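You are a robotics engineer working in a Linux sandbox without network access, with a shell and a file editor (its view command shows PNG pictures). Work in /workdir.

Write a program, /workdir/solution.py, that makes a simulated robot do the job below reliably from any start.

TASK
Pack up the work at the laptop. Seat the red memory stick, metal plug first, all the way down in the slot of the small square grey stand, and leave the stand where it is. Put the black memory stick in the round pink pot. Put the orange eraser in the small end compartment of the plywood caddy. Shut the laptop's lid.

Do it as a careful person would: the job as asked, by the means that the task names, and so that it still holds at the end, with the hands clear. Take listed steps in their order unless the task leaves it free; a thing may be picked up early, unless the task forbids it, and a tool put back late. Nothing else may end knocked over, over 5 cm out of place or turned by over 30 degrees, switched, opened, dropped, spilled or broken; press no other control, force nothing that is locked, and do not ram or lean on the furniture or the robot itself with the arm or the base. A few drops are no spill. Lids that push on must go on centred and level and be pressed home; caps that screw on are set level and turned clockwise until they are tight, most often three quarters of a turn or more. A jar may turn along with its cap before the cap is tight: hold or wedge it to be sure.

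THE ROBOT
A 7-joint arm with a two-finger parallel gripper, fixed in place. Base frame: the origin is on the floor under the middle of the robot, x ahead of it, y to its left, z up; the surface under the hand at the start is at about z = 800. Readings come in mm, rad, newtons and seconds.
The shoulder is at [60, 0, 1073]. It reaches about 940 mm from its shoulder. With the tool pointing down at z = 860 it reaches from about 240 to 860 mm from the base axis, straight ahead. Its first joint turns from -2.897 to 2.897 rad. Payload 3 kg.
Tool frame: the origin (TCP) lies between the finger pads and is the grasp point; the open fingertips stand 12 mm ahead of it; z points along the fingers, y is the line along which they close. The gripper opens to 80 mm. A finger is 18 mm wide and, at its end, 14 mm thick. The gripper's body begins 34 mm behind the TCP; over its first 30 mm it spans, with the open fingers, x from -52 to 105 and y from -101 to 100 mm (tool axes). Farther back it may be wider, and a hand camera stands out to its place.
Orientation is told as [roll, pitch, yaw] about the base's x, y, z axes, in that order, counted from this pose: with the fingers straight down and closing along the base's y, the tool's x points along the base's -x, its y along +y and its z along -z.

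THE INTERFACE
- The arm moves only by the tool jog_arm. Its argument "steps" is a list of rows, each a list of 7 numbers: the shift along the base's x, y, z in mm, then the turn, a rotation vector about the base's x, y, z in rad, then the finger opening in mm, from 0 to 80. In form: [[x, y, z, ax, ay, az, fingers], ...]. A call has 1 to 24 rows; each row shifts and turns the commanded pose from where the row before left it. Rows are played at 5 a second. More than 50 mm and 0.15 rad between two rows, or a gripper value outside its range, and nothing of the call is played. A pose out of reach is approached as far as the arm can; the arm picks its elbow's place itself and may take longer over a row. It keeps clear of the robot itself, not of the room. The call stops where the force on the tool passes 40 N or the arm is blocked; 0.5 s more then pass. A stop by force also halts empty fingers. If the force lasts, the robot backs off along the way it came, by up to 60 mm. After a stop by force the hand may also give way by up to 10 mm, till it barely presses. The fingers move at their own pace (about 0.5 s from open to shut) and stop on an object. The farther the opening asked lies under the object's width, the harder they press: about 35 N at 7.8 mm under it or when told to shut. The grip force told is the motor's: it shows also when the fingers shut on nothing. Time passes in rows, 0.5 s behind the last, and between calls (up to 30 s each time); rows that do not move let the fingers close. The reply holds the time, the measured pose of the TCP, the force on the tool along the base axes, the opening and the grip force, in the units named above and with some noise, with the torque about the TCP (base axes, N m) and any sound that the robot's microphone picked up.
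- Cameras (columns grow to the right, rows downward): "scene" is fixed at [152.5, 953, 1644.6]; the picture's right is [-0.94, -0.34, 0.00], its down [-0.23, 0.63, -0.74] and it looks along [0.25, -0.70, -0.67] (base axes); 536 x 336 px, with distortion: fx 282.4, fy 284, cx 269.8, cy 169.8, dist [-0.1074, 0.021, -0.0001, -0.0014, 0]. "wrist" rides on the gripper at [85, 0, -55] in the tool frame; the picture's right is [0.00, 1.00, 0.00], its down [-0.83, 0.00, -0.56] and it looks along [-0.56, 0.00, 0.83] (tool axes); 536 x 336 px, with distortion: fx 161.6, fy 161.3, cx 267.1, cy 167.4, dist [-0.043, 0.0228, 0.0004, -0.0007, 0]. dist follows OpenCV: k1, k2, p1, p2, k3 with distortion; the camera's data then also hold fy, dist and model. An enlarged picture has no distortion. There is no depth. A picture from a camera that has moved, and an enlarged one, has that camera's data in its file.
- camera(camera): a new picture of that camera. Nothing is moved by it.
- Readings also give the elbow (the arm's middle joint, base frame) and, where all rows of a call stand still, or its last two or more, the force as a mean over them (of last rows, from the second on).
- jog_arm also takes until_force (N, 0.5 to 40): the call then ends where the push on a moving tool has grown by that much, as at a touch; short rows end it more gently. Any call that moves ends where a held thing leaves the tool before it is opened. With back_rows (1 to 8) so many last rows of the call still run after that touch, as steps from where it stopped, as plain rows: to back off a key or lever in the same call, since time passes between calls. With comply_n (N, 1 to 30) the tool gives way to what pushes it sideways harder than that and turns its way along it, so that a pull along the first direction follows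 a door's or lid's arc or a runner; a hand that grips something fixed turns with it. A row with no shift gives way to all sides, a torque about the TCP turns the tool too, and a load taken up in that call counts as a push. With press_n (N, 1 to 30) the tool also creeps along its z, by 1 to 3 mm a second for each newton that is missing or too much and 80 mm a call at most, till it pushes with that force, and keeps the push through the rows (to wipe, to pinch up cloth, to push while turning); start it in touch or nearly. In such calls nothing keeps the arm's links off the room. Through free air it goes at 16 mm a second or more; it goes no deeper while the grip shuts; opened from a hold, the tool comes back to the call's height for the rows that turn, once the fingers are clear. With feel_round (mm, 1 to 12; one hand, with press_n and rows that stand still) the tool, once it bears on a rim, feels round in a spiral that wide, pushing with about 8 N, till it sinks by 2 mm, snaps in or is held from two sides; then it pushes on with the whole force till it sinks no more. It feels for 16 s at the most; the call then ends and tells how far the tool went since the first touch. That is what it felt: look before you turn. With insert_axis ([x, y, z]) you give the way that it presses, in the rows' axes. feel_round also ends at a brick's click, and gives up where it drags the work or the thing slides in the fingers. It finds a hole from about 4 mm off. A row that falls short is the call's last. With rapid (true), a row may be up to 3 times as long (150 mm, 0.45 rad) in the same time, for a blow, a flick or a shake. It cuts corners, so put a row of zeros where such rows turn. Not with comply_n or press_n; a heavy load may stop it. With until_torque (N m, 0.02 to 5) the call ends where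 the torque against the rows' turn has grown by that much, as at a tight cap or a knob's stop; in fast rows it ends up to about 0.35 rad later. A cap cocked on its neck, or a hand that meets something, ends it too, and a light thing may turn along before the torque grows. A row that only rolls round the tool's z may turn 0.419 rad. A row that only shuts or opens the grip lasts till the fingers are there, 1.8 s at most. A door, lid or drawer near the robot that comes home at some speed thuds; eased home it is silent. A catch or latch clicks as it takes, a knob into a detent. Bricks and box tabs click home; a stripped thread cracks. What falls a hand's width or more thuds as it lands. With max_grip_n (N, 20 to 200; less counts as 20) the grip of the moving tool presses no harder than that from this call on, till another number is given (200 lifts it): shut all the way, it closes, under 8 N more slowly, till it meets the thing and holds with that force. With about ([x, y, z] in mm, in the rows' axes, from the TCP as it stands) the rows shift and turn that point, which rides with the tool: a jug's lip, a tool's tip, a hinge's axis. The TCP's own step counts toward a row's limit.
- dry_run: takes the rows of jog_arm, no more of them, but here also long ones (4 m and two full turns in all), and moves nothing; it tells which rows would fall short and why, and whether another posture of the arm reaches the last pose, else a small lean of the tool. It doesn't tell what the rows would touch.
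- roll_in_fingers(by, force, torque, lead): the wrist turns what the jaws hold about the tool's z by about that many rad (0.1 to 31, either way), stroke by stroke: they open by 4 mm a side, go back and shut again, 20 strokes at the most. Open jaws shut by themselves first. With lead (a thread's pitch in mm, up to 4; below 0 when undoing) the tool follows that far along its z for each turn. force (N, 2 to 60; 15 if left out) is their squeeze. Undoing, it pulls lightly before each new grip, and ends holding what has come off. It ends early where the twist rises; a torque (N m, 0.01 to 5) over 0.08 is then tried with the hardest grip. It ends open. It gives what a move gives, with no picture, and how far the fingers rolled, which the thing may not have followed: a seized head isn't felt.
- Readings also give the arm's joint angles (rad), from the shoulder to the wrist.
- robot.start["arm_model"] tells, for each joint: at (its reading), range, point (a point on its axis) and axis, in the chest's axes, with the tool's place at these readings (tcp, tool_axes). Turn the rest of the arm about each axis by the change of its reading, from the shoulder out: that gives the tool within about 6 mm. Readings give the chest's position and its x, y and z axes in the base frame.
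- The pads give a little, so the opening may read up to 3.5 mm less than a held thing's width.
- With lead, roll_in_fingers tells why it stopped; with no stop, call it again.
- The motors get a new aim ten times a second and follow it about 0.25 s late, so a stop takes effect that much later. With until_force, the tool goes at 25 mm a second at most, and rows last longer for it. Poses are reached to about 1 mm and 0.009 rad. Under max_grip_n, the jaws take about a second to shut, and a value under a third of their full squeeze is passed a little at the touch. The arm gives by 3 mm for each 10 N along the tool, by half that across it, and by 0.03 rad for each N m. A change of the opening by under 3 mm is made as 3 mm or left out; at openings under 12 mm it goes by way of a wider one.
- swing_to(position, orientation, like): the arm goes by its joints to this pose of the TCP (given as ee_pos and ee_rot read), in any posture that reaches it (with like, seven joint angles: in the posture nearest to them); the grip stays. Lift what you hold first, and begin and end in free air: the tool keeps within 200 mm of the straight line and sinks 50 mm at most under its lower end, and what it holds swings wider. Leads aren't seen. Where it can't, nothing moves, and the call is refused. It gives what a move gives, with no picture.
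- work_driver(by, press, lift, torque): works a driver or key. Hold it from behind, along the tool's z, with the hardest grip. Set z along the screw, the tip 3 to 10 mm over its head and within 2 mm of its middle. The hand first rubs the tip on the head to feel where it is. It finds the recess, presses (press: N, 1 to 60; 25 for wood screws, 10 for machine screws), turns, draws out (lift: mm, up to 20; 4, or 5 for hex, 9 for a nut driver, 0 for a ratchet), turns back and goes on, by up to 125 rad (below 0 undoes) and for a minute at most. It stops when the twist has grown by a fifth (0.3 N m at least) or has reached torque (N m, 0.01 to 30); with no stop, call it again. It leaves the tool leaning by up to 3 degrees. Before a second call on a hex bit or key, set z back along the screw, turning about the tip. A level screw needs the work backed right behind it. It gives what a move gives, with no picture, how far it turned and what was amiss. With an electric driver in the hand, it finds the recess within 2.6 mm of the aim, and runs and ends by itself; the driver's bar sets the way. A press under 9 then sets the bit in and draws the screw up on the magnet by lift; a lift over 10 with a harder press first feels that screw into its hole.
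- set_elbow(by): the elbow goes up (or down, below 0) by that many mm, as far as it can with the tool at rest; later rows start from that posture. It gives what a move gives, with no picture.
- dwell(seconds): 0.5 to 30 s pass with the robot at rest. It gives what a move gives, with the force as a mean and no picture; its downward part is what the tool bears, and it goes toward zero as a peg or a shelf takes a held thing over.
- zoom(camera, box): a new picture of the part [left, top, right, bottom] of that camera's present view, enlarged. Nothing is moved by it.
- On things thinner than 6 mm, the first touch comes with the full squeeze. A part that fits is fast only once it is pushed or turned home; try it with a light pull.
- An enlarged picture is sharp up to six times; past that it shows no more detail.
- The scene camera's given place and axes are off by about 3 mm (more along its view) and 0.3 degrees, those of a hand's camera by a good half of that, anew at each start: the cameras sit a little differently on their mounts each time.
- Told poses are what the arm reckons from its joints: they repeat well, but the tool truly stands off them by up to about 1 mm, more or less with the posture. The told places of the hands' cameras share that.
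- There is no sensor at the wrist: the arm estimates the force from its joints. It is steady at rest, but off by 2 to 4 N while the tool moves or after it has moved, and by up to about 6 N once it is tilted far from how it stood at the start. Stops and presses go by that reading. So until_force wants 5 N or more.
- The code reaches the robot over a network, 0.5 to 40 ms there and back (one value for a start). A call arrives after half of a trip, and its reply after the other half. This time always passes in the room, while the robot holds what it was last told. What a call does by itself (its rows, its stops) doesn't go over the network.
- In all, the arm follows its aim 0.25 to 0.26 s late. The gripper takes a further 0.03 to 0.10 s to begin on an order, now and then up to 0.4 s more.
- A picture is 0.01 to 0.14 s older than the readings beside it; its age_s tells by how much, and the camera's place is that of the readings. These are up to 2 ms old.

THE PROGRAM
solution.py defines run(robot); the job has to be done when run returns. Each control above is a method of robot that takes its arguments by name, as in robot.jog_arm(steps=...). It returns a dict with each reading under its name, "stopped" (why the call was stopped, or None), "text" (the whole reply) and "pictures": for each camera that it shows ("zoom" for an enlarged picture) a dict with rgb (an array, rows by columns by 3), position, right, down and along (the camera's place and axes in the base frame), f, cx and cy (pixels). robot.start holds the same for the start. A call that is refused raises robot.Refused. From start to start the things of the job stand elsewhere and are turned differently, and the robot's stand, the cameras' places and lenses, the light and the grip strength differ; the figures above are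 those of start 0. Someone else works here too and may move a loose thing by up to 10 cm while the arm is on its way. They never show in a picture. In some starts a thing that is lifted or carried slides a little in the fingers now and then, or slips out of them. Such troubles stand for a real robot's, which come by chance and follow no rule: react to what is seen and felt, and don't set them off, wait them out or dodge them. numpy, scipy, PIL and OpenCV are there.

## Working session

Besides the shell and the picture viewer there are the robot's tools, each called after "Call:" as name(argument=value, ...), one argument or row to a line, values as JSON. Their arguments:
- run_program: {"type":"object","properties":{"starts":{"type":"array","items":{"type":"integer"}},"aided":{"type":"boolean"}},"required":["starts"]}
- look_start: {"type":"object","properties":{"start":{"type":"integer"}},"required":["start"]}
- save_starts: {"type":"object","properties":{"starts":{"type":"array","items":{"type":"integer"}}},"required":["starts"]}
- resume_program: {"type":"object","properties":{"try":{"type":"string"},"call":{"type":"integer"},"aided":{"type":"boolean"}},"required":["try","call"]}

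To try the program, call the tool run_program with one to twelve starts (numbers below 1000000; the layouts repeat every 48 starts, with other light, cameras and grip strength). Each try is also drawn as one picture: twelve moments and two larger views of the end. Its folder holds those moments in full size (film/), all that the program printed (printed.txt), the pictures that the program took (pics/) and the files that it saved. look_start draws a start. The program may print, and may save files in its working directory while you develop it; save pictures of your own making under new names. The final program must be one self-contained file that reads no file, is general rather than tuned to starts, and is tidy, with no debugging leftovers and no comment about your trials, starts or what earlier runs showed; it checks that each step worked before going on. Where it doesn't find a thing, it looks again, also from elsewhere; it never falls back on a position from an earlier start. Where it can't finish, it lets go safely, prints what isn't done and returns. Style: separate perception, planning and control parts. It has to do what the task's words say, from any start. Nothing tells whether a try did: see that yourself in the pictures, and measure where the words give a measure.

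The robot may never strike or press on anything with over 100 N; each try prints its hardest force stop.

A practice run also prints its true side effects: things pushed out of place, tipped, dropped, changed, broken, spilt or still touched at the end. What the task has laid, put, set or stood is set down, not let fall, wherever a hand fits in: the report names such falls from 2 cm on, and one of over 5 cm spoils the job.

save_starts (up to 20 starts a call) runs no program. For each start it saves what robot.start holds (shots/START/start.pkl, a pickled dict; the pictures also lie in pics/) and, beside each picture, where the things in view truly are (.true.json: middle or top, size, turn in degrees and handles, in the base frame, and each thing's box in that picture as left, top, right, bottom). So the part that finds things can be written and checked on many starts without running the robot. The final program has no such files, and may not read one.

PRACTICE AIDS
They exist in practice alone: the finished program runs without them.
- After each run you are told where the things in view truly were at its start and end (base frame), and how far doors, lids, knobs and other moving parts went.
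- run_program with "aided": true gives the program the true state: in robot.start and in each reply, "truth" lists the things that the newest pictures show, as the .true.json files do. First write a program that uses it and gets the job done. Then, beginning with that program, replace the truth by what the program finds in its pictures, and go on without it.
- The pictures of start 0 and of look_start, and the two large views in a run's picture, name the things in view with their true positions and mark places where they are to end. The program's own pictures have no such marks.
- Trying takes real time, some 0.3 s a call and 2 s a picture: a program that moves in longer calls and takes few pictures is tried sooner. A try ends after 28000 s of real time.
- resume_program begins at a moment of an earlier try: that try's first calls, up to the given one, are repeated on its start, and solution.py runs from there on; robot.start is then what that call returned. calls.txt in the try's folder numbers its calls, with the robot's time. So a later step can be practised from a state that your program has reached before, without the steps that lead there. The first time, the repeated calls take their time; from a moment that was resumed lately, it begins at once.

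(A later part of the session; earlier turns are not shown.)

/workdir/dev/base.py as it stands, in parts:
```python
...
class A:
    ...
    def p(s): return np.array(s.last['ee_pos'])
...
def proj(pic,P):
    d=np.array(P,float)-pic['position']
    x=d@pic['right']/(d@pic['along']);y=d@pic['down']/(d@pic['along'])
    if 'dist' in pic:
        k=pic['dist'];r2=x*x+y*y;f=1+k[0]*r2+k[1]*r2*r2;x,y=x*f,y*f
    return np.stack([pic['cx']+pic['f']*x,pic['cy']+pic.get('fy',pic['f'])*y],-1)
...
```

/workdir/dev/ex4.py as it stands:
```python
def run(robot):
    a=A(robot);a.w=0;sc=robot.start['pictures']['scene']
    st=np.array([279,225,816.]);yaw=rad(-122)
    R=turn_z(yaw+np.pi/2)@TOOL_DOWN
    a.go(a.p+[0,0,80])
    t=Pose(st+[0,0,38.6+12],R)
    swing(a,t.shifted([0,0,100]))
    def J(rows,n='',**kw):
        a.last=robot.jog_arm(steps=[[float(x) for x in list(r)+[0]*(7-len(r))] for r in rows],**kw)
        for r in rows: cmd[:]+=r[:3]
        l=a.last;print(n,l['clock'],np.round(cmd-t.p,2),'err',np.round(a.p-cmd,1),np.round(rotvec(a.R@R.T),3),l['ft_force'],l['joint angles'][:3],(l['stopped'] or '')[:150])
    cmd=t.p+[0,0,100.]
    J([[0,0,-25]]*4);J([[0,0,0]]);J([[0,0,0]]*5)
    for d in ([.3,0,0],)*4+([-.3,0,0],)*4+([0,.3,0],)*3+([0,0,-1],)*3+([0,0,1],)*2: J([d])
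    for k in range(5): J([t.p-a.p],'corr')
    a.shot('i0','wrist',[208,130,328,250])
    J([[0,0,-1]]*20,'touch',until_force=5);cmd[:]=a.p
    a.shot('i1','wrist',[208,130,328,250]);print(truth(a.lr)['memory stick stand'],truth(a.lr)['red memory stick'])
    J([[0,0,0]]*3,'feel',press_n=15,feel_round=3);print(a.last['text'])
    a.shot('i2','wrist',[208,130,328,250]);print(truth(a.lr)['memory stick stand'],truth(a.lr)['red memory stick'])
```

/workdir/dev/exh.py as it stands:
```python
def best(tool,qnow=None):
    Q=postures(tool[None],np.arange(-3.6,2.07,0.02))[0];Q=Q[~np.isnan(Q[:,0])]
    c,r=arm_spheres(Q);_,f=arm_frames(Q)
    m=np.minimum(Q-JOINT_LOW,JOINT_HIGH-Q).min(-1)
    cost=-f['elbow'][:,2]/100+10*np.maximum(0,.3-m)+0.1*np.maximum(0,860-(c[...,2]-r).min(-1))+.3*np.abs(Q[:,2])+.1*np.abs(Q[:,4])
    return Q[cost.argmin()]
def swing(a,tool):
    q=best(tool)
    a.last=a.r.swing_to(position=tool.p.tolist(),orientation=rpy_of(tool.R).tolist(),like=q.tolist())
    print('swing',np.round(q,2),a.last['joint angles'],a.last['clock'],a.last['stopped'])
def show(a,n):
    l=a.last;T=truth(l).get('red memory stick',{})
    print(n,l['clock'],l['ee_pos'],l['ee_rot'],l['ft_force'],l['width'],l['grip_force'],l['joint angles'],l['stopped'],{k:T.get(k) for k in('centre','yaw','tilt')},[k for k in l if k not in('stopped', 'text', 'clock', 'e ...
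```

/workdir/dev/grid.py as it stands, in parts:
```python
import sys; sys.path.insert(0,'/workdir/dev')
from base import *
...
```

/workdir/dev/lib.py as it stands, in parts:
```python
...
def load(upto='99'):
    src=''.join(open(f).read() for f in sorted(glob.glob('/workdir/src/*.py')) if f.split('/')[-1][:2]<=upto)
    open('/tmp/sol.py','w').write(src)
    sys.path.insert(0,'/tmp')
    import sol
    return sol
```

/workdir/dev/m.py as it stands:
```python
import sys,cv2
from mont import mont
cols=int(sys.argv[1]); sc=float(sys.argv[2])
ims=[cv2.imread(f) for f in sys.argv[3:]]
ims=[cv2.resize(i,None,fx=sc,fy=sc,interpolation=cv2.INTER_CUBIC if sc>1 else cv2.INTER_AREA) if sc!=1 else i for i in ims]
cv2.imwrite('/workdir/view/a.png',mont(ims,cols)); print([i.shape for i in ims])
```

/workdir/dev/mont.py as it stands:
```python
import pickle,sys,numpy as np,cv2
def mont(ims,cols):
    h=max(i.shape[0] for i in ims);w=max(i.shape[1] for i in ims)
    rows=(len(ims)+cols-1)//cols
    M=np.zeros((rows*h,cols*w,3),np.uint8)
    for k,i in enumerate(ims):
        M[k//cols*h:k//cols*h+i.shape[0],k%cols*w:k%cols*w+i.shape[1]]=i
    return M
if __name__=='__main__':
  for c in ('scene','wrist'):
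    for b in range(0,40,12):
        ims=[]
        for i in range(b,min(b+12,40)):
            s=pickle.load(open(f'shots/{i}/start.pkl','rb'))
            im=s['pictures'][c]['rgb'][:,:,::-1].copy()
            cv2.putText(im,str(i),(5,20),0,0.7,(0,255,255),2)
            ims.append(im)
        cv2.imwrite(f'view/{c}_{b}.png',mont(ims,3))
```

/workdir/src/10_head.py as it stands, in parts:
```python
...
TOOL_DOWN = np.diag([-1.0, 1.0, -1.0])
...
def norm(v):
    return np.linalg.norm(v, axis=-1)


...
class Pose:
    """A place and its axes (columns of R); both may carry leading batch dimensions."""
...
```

Call:
resume_program(
  try="006_start27",
  call=29,
  aided=true,
)

```text
start 27: the program crashed; ended at 28 s after 0 calls; force stops 0; side effects: usb spare is still touched; picture: runs/007_start27/film.png
truly, at the start (base frame, mm): red memory stick middle [346.0, 410.0, 804.0], turned -90.0 degrees; memory stick stand middle [279.0, 225.0, 808.0], turned -122.0 degrees; memory stick middle [326.0, 530.0, 804.0], turned -90.0 degrees; printed pot middle [268.0, 660.0, 822.0], turned 93.0 degrees; eraser middle [673.0, 287.0, 806.0], turned -178.0 degrees; plywood caddy middle [811.0, 257.0, 833.0], turned -83.0 degrees; laptop lid middle [581.0, 14.0, 919.0], turned to 100.0 degrees (shut 0.0, open 125.0)
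truly, at the end (base frame, mm): red memory stick middle [421.0, 299.0, 885.0], turned -170.0 degrees; memory stick stand middle [279.0, 225.0, 808.0], turned -122.0 degrees; memory stick middle [326.0, 530.0, 804.0], turned -90.0 degrees; printed pot middle [268.0, 660.0, 822.0], turned 93.0 degrees; eraser middle [673.0, 287.0, 806.0], turned -178.0 degrees; plywood caddy middle [811.0, 257.0, 833.0], turned -83.0 degrees; laptop lid middle [581.0, 14.0, 919.0], turned to 100.0 degrees (shut 0.0, open 125.0); clean print sheet middle [598.0, 455.0, 801.0], turned -90.0 degrees; laptop middle [454.0, 14.0, 805.0], turned -90.0 degrees; pliers handle middle [757.0, 231.0, 876.0], turned to 0.0 degrees (shut 0.0, open 28.0); small pliers middle [760.0, 209.0, 860.0], turned -83.0 degrees; sponge middle [560.0, 630.0, 816.0]; short coiled lead middle [800.0, 344.0, 811.0], turned -83.0 degrees; short coiled lead middle [804.0, 339.0, 826.0], turned -13.0 degrees; coiled usb lead middle [820.0, 188.0, 866.0], turned -5.0 degrees
truly, parts that move: laptop lid turns from 0 (shut) to 125 (open) degrees: 100 at the start, 100 to 100 on the way, 100 at the end; pliers handle turns from 0 (shut) to 28 (open) degrees: 0 at the start, 0 to 0 on the way, 0 at the end
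Traceback (most recent call last):
  File "solution.py", line 313, in run
    a=A(robot);a.w=0;sc=robot.start['pictures']['scene']
                        ~~~~~~~~~~~~~~~~~~~~~~~^^^^^^^^^
KeyError: 'scene'
```

```bash
cd /workdir && sed -i "s/;sc=robot.start\['pictures'\]\['scene'\]//" dev/ex4.py && cat src/10_head.py src/20_robot.py dev/base.py dev/exh.py dev/ex4.py > solution.py
```

```text
(no output)
```

Call:
resume_program(
  try="006_start27",
  call=29,
  aided=true,
)

```text
start 27: the program ran to its end; ended at 72 s after 31 calls; force stops 0; side effects: usb spare is still touched; picture: runs/008_start27/film.png
truly, at the start (base frame, mm): red memory stick middle [346.0, 410.0, 804.0], turned -90.0 degrees; memory stick stand middle [279.0, 225.0, 808.0], turned -122.0 degrees; memory stick middle [326.0, 530.0, 804.0], turned -90.0 degrees; printed pot middle [268.0, 660.0, 822.0], turned 93.0 degrees; eraser middle [673.0, 287.0, 806.0], turned -178.0 degrees; plywood caddy middle [811.0, 257.0, 833.0], turned -83.0 degrees; laptop lid middle [581.0, 14.0, 919.0], turned to 100.0 degrees (shut 0.0, open 125.0)
truly, at the end (base frame, mm): red memory stick middle [276.0, 225.0, 841.0], turned -123.0 degrees; memory stick stand middle [283.0, 231.0, 808.0], turned -122.0 degrees; memory stick middle [326.0, 530.0, 804.0], turned -90.0 degrees; printed pot middle [268.0, 660.0, 822.0], turned 93.0 degrees; eraser middle [673.0, 287.0, 806.0], turned -178.0 degrees; plywood caddy middle [811.0, 257.0, 833.0], turned -83.0 degrees; laptop lid middle [581.0, 14.0, 919.0], turned to 100.0 degrees (shut 0.0, open 125.0); laptop middle [454.0, 14.0, 805.0], turned -90.0 degrees; clean print sheet middle [598.0, 455.0, 801.0], turned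 -90.0 degrees
truly, parts that move: laptop lid turns from 0 (shut) to 125 (open) degrees: 100 at the start, 100 to 100 on the way, 100 at the end; pliers handle turns from 0 (shut) to 28 (open) degrees: 0 at the start, 0 to 0 on the way, 0 at the end
, 0.2] [0.756, -0.229, 0.052] 
 45.1 [ 0.   0.9 -2. ] err [ 0.3 -0.5 -0.1] [ 0.001  0.002 -0.002] [1.6, 1.1, 0.4] [0.756, -0.223, 0.054] 
 45.8 [ 0.   0.9 -3. ] err [ 0.3 -0.5 -0.2] [ 0.001  0.002 -0.002] [1.5, 0.7, 0.2] [0.756, -0.22, 0.054] 
 46.5 [ 0.   0.9 -2. ] err [ 0.2 -0.6 -0.1] [ 0.001  0.002 -0.002] [1.6, 1.0, -0.3] [0.756, -0.225, 0.054] 
 47.3 [ 0.   0.9 -1. ] err [ 0.3 -0.5  0.2] [ 0.001  0.002 -0.002] [1.4, 1.1, -1.2] [0.756, -0.229, 0.054] 
corr 48.0 [-0.3  0.5 -0.2] err [-0.6  0.3  0.2] [ 0.001  0.002 -0.   ] [1.1, 0.8, -2.0] [0.757, -0.236, 0.056] 
corr 48.7 [ 0.6 -0.3 -0.2] err [-0.2 -0.4  0.1] [ 0.001  0.002 -0.001] [0.7, 0.4, -1.2] [0.754, -0.236, 0.052] 
corr 49.4 [ 0.2  0.4 -0.1] err [ 0.6 -0.1 -0.1] [0.001 0.001 0.001] [0.5, -0.6, -1.0] [0.754, -0.232, 0.054] 
corr 50.1 [-0.6  0.1  0.1] err [ 0.3  0.4 -0.1] [ 0.001  0.002 -0.001] [1.1, -0.9, -1.0] [0.756, -0.234, 0.056] 
corr 50.8 [-0.3 -0.4  0.1] err [-0.3 -0.2 -0.2] [ 0.001  0.002 -0.001] [0.9, -0.5, -0.8] [0.756, -0.237, 0.054] 
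touch 54.6 [ -0.3  -0.4 -19.9] err [-0.2  0.3  7.1] [ 0.001  0.002 -0.001] [0.5, 0.1, -0.1] [0.752, -0.178, 0.058] stopped in row 16: the force on the tool changed by as much as was asked; the commanded pose now lies on the row's line, as far along as the tool got
{'name': 'memory stick stand', 'centre': [279.0, 225.0, 808.0], 'size': [50.0, 40.0, 16.0], 'yaw': -122.0, 'tilt': 0, 'foot_top_z': [800.0, 816.0]} {'name': 'red memory stick', 'centre': [278.0, 225.0, 841.0], 'size': [16.0, 8.0, 50.0], 'yaw': -122.0, 'tilt': 0, 'foot_top_z': [816.0, 866.0]}
feel 71.7 [ -0.5  -0.1 -12.8] err [-2.4  0.4 -0.5] [-0.001 -0.001 -0.022] [-2.5, -0.9, 9.7] [0.724, -0.18, 0.098] 
clock: 71.7
ee_pos: [276.1, 225.3, 853.3]
ee_rot: [0.0, -0.001, -0.581]
ft_force: [-2.5, -0.9, 9.7]
mean force: [-0.14, 0.17, 8.74]
wrist_torque: [0.05, 0.14, -0.24]
width: 15.2
grip_force: 44.9
joint angles: [0.724, -0.18, 0.098, 3.0, 0.052, 0.319, 1.354]
elbow: [73.0, 21.7, 1399.0]
joints allow a turn about the tool's z of: [0.873, -5.585]
the tool went since the first touch: [-2.7, 0.2, -0.2]
chest position: [-0.2, -0.2, 1072.9]
chest axes: [[1.0, 0.0, 0.0002], [0.0, 1.0, 0.0001], [-0.0002, -0.0001, 1.0]]
{'name': 'memory stick stand', 'centre': [283.0, 231.0, 808.0], 'size': [50.0, 40.0, 16.0], 'yaw': -122.0, 'tilt': 0, 'foot_top_z': [800.0, 816.0]} {'name': 'red memory stick', 'centre': [276.0, 225.0, 841.0], 'size': [16.0, 8.0, 50.0], 'yaw': -123.0, 'tilt': 0, 'foot_top_z': [816.0, 866.0]}
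```

```bash
cd /workdir/runs/008_start27 && head -18 printed.txt | cut -c1-130; python3 ../../dev/m.py 2 1.3 i0.png i1.png
```

```text
swing [ 0.8  -0.59 -0.    2.93 -0.    0.8   1.36] [0.773, -0.592, 0.03, 2.93, 0.026, 0.803, 1.339] 32.4 None
 33.7 [0. 0. 0.] err [ 0.  -0.6 -0.2] [ 0.003  0.001 -0.001] [0.8, 0.2, 1.1] [0.756, -0.236, 0.052] 
 34.4 [0. 0. 0.] err [ 0.  -0.7  0. ] [ 0.001  0.002 -0.001] [0.6, 0.2, 0.8] [0.756, -0.237, 0.052] 
 35.9 [0. 0. 0.] err [ 0.  -0.7  0. ] [ 0.001  0.002 -0.001] [0.2, 0.4, 0.9] [0.756, -0.237, 0.052] 
 36.6 [0.3 0.  0. ] err [0.  0.5 0.2] [ 0.001  0.002 -0.   ] [0.4, 0.7, 0.8] [0.756, -0.234, 0.052] 
 37.3 [0.6 0.  0. ] err [-0.3  0.4  0.1] [ 0.001  0.002 -0.001] [0.6, 0.7, 0.6] [0.756, -0.234, 0.052] 
 38.0 [0.9 0.  0. ] err [0.4 0.  0.1] [ 0.001  0.002 -0.001] [1.1, 0.4, 0.2] [0.754, -0.232, 0.051] 
 38.7 [1.2 0.  0. ] err [-0.   0.   0.1] [ 0.001  0.002 -0.001] [1.0, 0.3, 0.3] [0.754, -0.232, 0.051] 
 39.4 [0.9 0.  0. ] err [0.3 0.  0.1] [ 0.001  0.002 -0.001] [0.9, 0.1, 0.2] [0.754, -0.232, 0.051] 
 40.1 [0.6 0.  0. ] err [0.6 0.  0.1] [ 0.001  0.002 -0.001] [0.9, 0.3, 0.1] [0.754, -0.232, 0.051] 
 40.9 [0.3 0.  0. ] err [0.1 0.3 0. ] [ 0.001  0.002 -0.   ] [1.9, 0.2, 0.7] [0.756, -0.234, 0.052] 
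 41.6 [0. 0. 0.] err [0.5 0.3 0. ] [ 0.001  0.002 -0.002] [1.8, 0.2, 0.7] [0.756, -0.234, 0.052] 
 42.3 [0.  0.3 0. ] err [0.5 0.  0. ] [ 0.001  0.002 -0.002] [1.7, 0.4, 0.7] [0.756, -0.234, 0.052] 
 43.0 [0.  0.6 0. ] err [ 0.5 -0.3  0. ] [ 0.001  0.002 -0.002] [1.6, 0.1, 0.7] [0.756, -0.234, 0.052] 
 43.7 [0.  0.9 0. ] err [ 0.5 -0.6  0. ] [ 0.001  0.002 -0.002] [2.0, 0.0, 0.7] [0.756, -0.234, 0.052] 
 44.4 [ 0.   0.9 -1. ] err [ 0.4 -0.5 -0.2] [ 0.001  0.002 -0.002] [0.8, 0.7, 0.2] [0.756, -0.229, 0.052] 
 45.1 [ 0.   0.9 -2. ] err [ 0.3 -0.5 -0.1] [ 0.001  0.002 -0.002] [1.6, 1.1, 0.4] [0.756, -0.223, 0.054] 
 45.8 [ 0.   0.9 -3. ] err [ 0.3 -0.5 -0.2] [ 0.001  0.002 -0.002] [1.5, 0.7, 0.2] [0.756, -0.22, 0.054] 
[(432, 697, 3), (432, 697, 3)]
```

View /workdir/view/a.png

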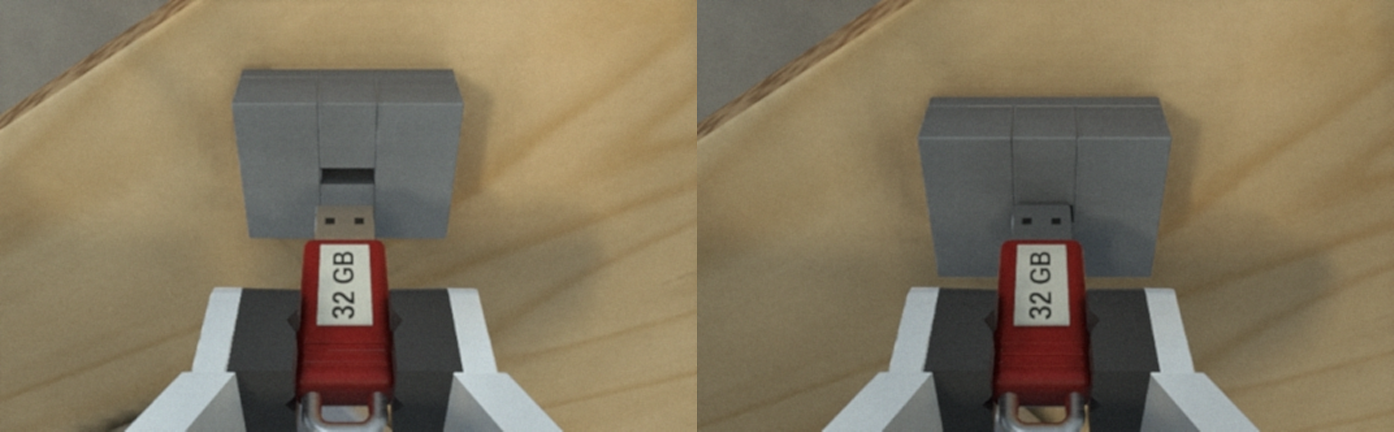

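```bash
cd /workdir && cat > dev/ex5.py <<'E'
def run(robot):
    a=A(robot);out={}
    for name,P in (('near',[360,0,900.]),('far',[650,0,900.])):
        t=Pose(np.array(P)+[0,0,150],TOOL_DOWN.copy());swing(a,t)
        cmd=t.p.copy()
        def J(rows,n,**kw):
            a.last=robot.jog_arm(steps=[[float(x) for x in list(r)+[0]*(7-len(r))] for r in rows],**kw)
            for r in rows: cmd[:]+=r[:3]
            out.setdefault((name,n),[]).append(np.r_[cmd,a.p,a.last['ee_rot'],a.last['joint angles']])
        J([[0,0,-25]]*2,'a');J([[0,0,0]]*5,'a')
        for n,d in (('x',[.1,0,0]),('y',[0,.1,0]),('z',[0,0,-.2])):
            for k in range(40): J([d],n)
            for k in range(20): J([-np.array(d)],n)
        for k in range(6):
            J([[0,0,5]],'up');J([[0,0,-5]],'ret')
    pickle.dump(out,open('steps.pkl','wb'))
E
cat src/10_head.py src/20_robot.py dev/base.py dev/exh.py dev/ex5.py > solution.py
```

```text
(no output)
```

Call:
run_program(
  starts=[11],
  aided=true,
)

```text
start 11: the program ran to its end; ended at 280 s after 390 calls; force stops 0; side effects: none; picture: runs/009_start11/film.png
truly, at the start (base frame, mm): red memory stick middle [346.0, 10.0, 804.0], turned -90.0 degrees; memory stick stand middle [293.0, -173.0, 808.0], turned -77.0 degrees; memory stick middle [326.0, 130.0, 804.0], turned -90.0 degrees; printed pot middle [329.0, 424.0, 822.0], turned -108.0 degrees; eraser middle [518.0, -167.0, 806.0], turned 131.0 degrees; plywood caddy middle [789.0, -199.0, 833.0], turned -2.0 degrees; laptop lid middle [581.0, -386.0, 919.0], turned to 100.0 degrees (shut 0.0, open 125.0)
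truly, at the end (base frame, mm): red memory stick middle [346.0, 10.0, 804.0], turned -90.0 degrees; memory stick stand middle [293.0, -173.0, 808.0], turned -77.0 degrees; memory stick middle [326.0, 130.0, 804.0], turned -90.0 degrees; printed pot middle [329.0, 424.0, 822.0], turned -108.0 degrees; eraser middle [518.0, -167.0, 806.0], turned 131.0 degrees; plywood caddy middle [789.0, -199.0, 833.0], turned -2.0 degrees; laptop lid middle [581.0, -386.0, 919.0], turned to 100.0 degrees (shut 0.0, open 125.0); clean print sheet middle [598.0, 55.0, 801.0], turned -90.0 degrees; short coiled lead middle [707.0, -192.0, 826.0], turned 68.0 degrees; short coiled lead middle [701.0, -196.0, 811.0], turned -2.0 degrees; roll of black tape middle [928.0, 35.0, 961.0], turned -90.0 degrees; sponge middle [560.0, 230.0, 816.0]; glue stick middle [760.0, 250.0, 848.0], turned -90.0 degrees; coiled usb lead middle [858.0, -201.0, 866.0], turned 89.0 degrees; pliers handle middle [806.0, -256.0, 876.0], turned to 0.0 degrees (shut 0.0, open 28.0); small pliers middle [828.0, -257.0, 860.0], turned -2.0 degrees
truly, parts that move: laptop lid turns from 0 (shut) to 125 (open) degrees: 100 at the start, 100 to 100 on the way, 100 at the end; pliers handle turns from 0 (shut) to 28 (open) degrees: 0 at the start, 0 to 0 on the way, 0 at the end
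swing [ 0.   -0.8  -0.    2.83 -0.    1.11  0.  ] [-0.002, -0.801, 0.002, 2.827, 0.002, 1.114, -0.002] 1.8 None
swing [-0.    0.14  0.    1.94 -0.    1.06  0.  ] [-0.003, 0.147, 0.003, 1.937, -0.002, 1.063, 0.0] 142.1 None
```

```bash
cd /workdir && python3 - <<'E'
import pickle,numpy as np,cv2
o=pickle.load(open('runs/009_start11/steps.pkl','rb'))
im=np.full((700,1500,3),255,np.uint8)
for i,nm in enumerate(('near','far')):
    D=np.vstack([o[(nm,k)] for k in 'xyz']);b=D[0,:3]
    for k,col in enumerate(((0,0,255),(0,150,0),(255,0,0))):
        for arr,th in ((D[:,k]-b[k],1),(D[:,3+k]-b[k],2)):
            pts=np.c_[np.arange(len(D))*8+20,i*350+140-arr*25].astype(np.int32);cv2.polylines(im,[pts],False,col,th)
    print(nm,np.round(np.array(o[(nm,'ret')])[:,3:6]-np.array(o[(nm,'ret')])[:,:3],1).tolist())
    print(np.round(D[60:100:3,9:]/np.radians(.1)).astype(int).T)
cv2.imwrite('view/a.png',im)
E
```

```text
near [[0.3, -0.5, -0.1], [0.2, -0.5, 0.2], [0.2, -0.5, -0.1], [0.4, -0.5, 0.2], [-0.5, -0.2, 0.3], [-0.4, -0.1, 0.2]]
[[  -1   -1   -1   -1    0    0    0    1    1    2    2    2    2    2]
 [-410 -410 -410 -410 -409 -409 -409 -410 -410 -409 -409 -409 -409 -410]
 [   2    2    2    2    3    3    3    4    4    5    4    4    4    5]
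 [1669 1669 1669 1669 1668 1668 1668 1669 1669 1668 1668 1668 1668 1669]
 [   2    2    2    2    2    2    2    3    3    4    4    4    4    4]
 [ 542  542  542  542  542  542  542  542  542  542  542  542  542  542]
 [  -1   -1   -1   -1    0    0    0    1    1    3    3    3    3    4]]
far [[-0.2, -0.2, -0.6], [-0.2, 0.0, -0.3], [-0.2, 0.2, -0.4], [-0.0, 0.0, -0.2], [-0.0, 0.0, -0.4], [-0.1, -0.1, -0.4]]
[[  -2   -2   -2   -2   -1   -1   -1   -1    0    0    0    0    0    0]
 [ 118  118  118  118  119  118  117  117  118  118  118  118  118  118]
 [   2    2    2    2    3    3    3    3    3    3    3    3    3    3]
 [1142 1142 1142 1142 1141 1141 1143 1143 1142 1142 1142 1141 1141 1141]
 [  -1   -1   -1   -1   -1   -1   -1   -1   -1   -1   -1   -1   -1   -1]
 [ 542  542  542  542  542  542  541  541  542  542  542  542  542  542]
 [   1    1    1    1    2    2    2    2    3    3    3    4    4    4]]
```

View /workdir/view/a.png

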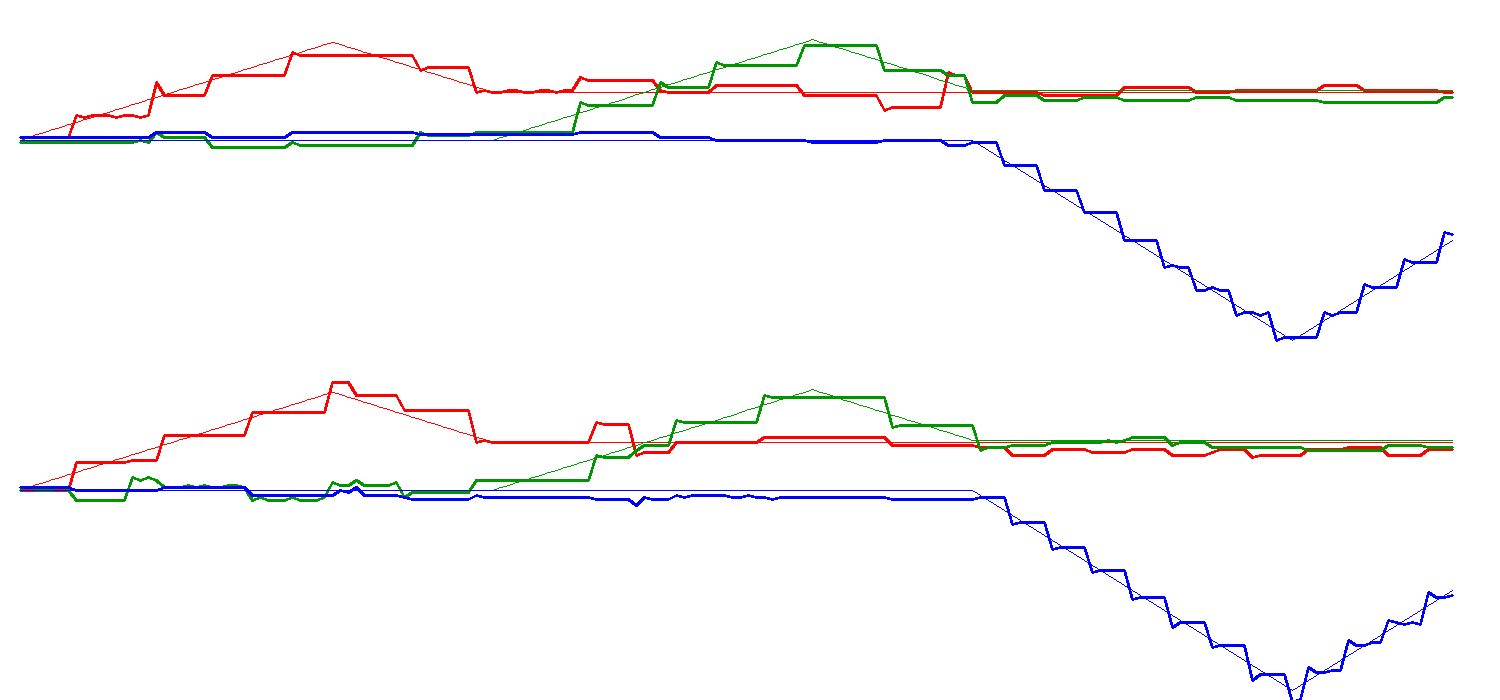

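```bash
cd /workdir && cat > dev/ortho.py <<'E'
import sys; sys.path.insert(0,'/workdir/dev')
from base import *
from mont import mont
import json
def ortho(pic,c,yaw,z,hx,hy,res,tick=10,lab=50,vertical=False):
    X,Y=np.meshgrid(np.arange(-hx,hx,res),np.arange(-hy,hy,res))
    a=np.radians(yaw)
    P=np.stack([c[0]+X*np.cos(a)+Y*np.sin(a),c[1]+X*np.sin(a)-Y*np.cos(a),z+0*X],-1)
    if vertical: P=np.stack([c[0]+X*np.cos(a),c[1]+X*np.sin(a),z-Y],-1)
    uv=proj(pic,P).astype(np.float32)
    im=cv2.remap(pic['rgb'][:,:,::-1].copy(),uv[...,0],uv[...,1],cv2.INTER_CUBIC)
    for v in range(-int(hx//tick*tick),int(hx),tick):
        x=int((v+hx)/res);cv2.line(im,(x,0),(x,14 if v%lab==0 else 7),(0,0,255),1)
        if v%lab==0:cv2.putText(im,str(v),(x-8,26),0,.35,(0,0,255),1)
    for v in range(-int(hy//tick*tick),int(hy),tick):
        x=int((v+hy)/res);cv2.line(im,(0,x),(14 if v%lab==0 else 7,x),(0,0,255),1)
        if v%lab==0:cv2.putText(im,str(-v),(16,x+4),0,.35,(0,0,255),1)
    return im
def bench(i):
    th={}
    for c in ('scene','wrist'):
        for t in json.load(open(f'/workdir/shots/{i}/pics/000_{c}.true.json'))['things']: th[t['name']]=t
    L=th['laptop lid'];a=np.array(L['axis'][:2]);a/=np.linalg.norm(a);u=np.array([a[1],-a[0]])
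    return np.array(L['pivot'][:2]),u,a,th
E
python3 - <<'E'
import sys; sys.path.insert(0,'/workdir/dev')
from ortho import *
L=lambda n:pickle.load(open(f'/workdir/runs/004_start4/{n}.pkl','rb'))[0]
ims=[ortho(L('C_zoom'),(688,547),-45,866,170,100,.45),ortho(L('C_scene'),(688,547),-45,866,170,100,.45)]
for i,z in ((0,1240),(1,800)):
    p,u,v,th=bench(i);pic=pickle.load(open(f'/workdir/shots/{i}/start.pkl','rb'))['pictures']['scene']
    ims.append(ortho(pic,p+400*v,np.degrees(np.arctan2(v[1],v[0])),z,750,440,2,50,100))
cv2.imwrite('/workdir/view/a.png',mont(ims,2))
E
```

```text
(no output)
```

View /workdir/view/a.png

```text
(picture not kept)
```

```bash
cd /workdir && ls src dev runs && wc -l src/*.py && python3 - <<'E'
import json,glob
seen={}
for f in glob.glob('shots/*/pics/*.true.json'):
    i=int(f.split('/')[1])
    import sys; sys.path.insert(0,'dev')
    from ortho import bench; import numpy as np
    p,u,v,th=bench(i)
    for n,t in th.items():
        if n not in seen and 'centre' in t:
            c=np.array(t['centre'][:2])-p; seen[n]=1
            print(n,round(c@u),round(c@v),t.get('size'),t.get('foot_top_z'))
E
```

```text
dev:
base.py
ex1.py
ex2.py
ex3.py
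ex4.py
ex5.py
exh.py
grid.py
kin.py
lib.py
m.py
mont.py
ortho.py
t1.py
t2.py
tab.py
tab2.py

runs:
003_start11
004_start4
005_start4
006_start27
007_start27
008_start27
009_start11

src:
10_head.py
20_robot.py
  141 src/10_head.py
  111 src/20_robot.py
  252 total
red memory stick -216 396 [16.0, 8.0, 50.0] [800.0, 808.0]
memory stick stand -298 205 [50.0, 40.0, 16.0] [800.0, 816.0]
memory stick -236 516 [16.0, 8.0, 50.0] [800.0, 808.0]
printed pot -263 617 [54.0, 54.0, 45.0] [800.0, 845.0]
eraser 181 321 [62.0, 22.0, 12.0] [800.0, 812.0]
plywood caddy 312 387 [300.0, 137.0, 66.0] [800.0, 866.0]
laptop lid 20 0 None None
clean print sheet 36 442 [245.0, 234.0, 2.0] [800.0, 802.0]
sponge -3 617 None None
pliers handle 255 368 None None
small pliers 255 346 [33.0, 12.0, 113.0] [804.0, 917.0]
glue stick 198 636 [25.0, 24.0, 97.0] [800.0, 897.0]
laptop -108 1 [310.0, 218.0, 10.0] [800.0, 810.0]
coiled usb lead 252 362 [123.0, 123.0, 15.0] [804.0, 927.0]
full white filament spool 258 706 [200.0, 200.0, 66.0] [1240.0, 1306.0]
```

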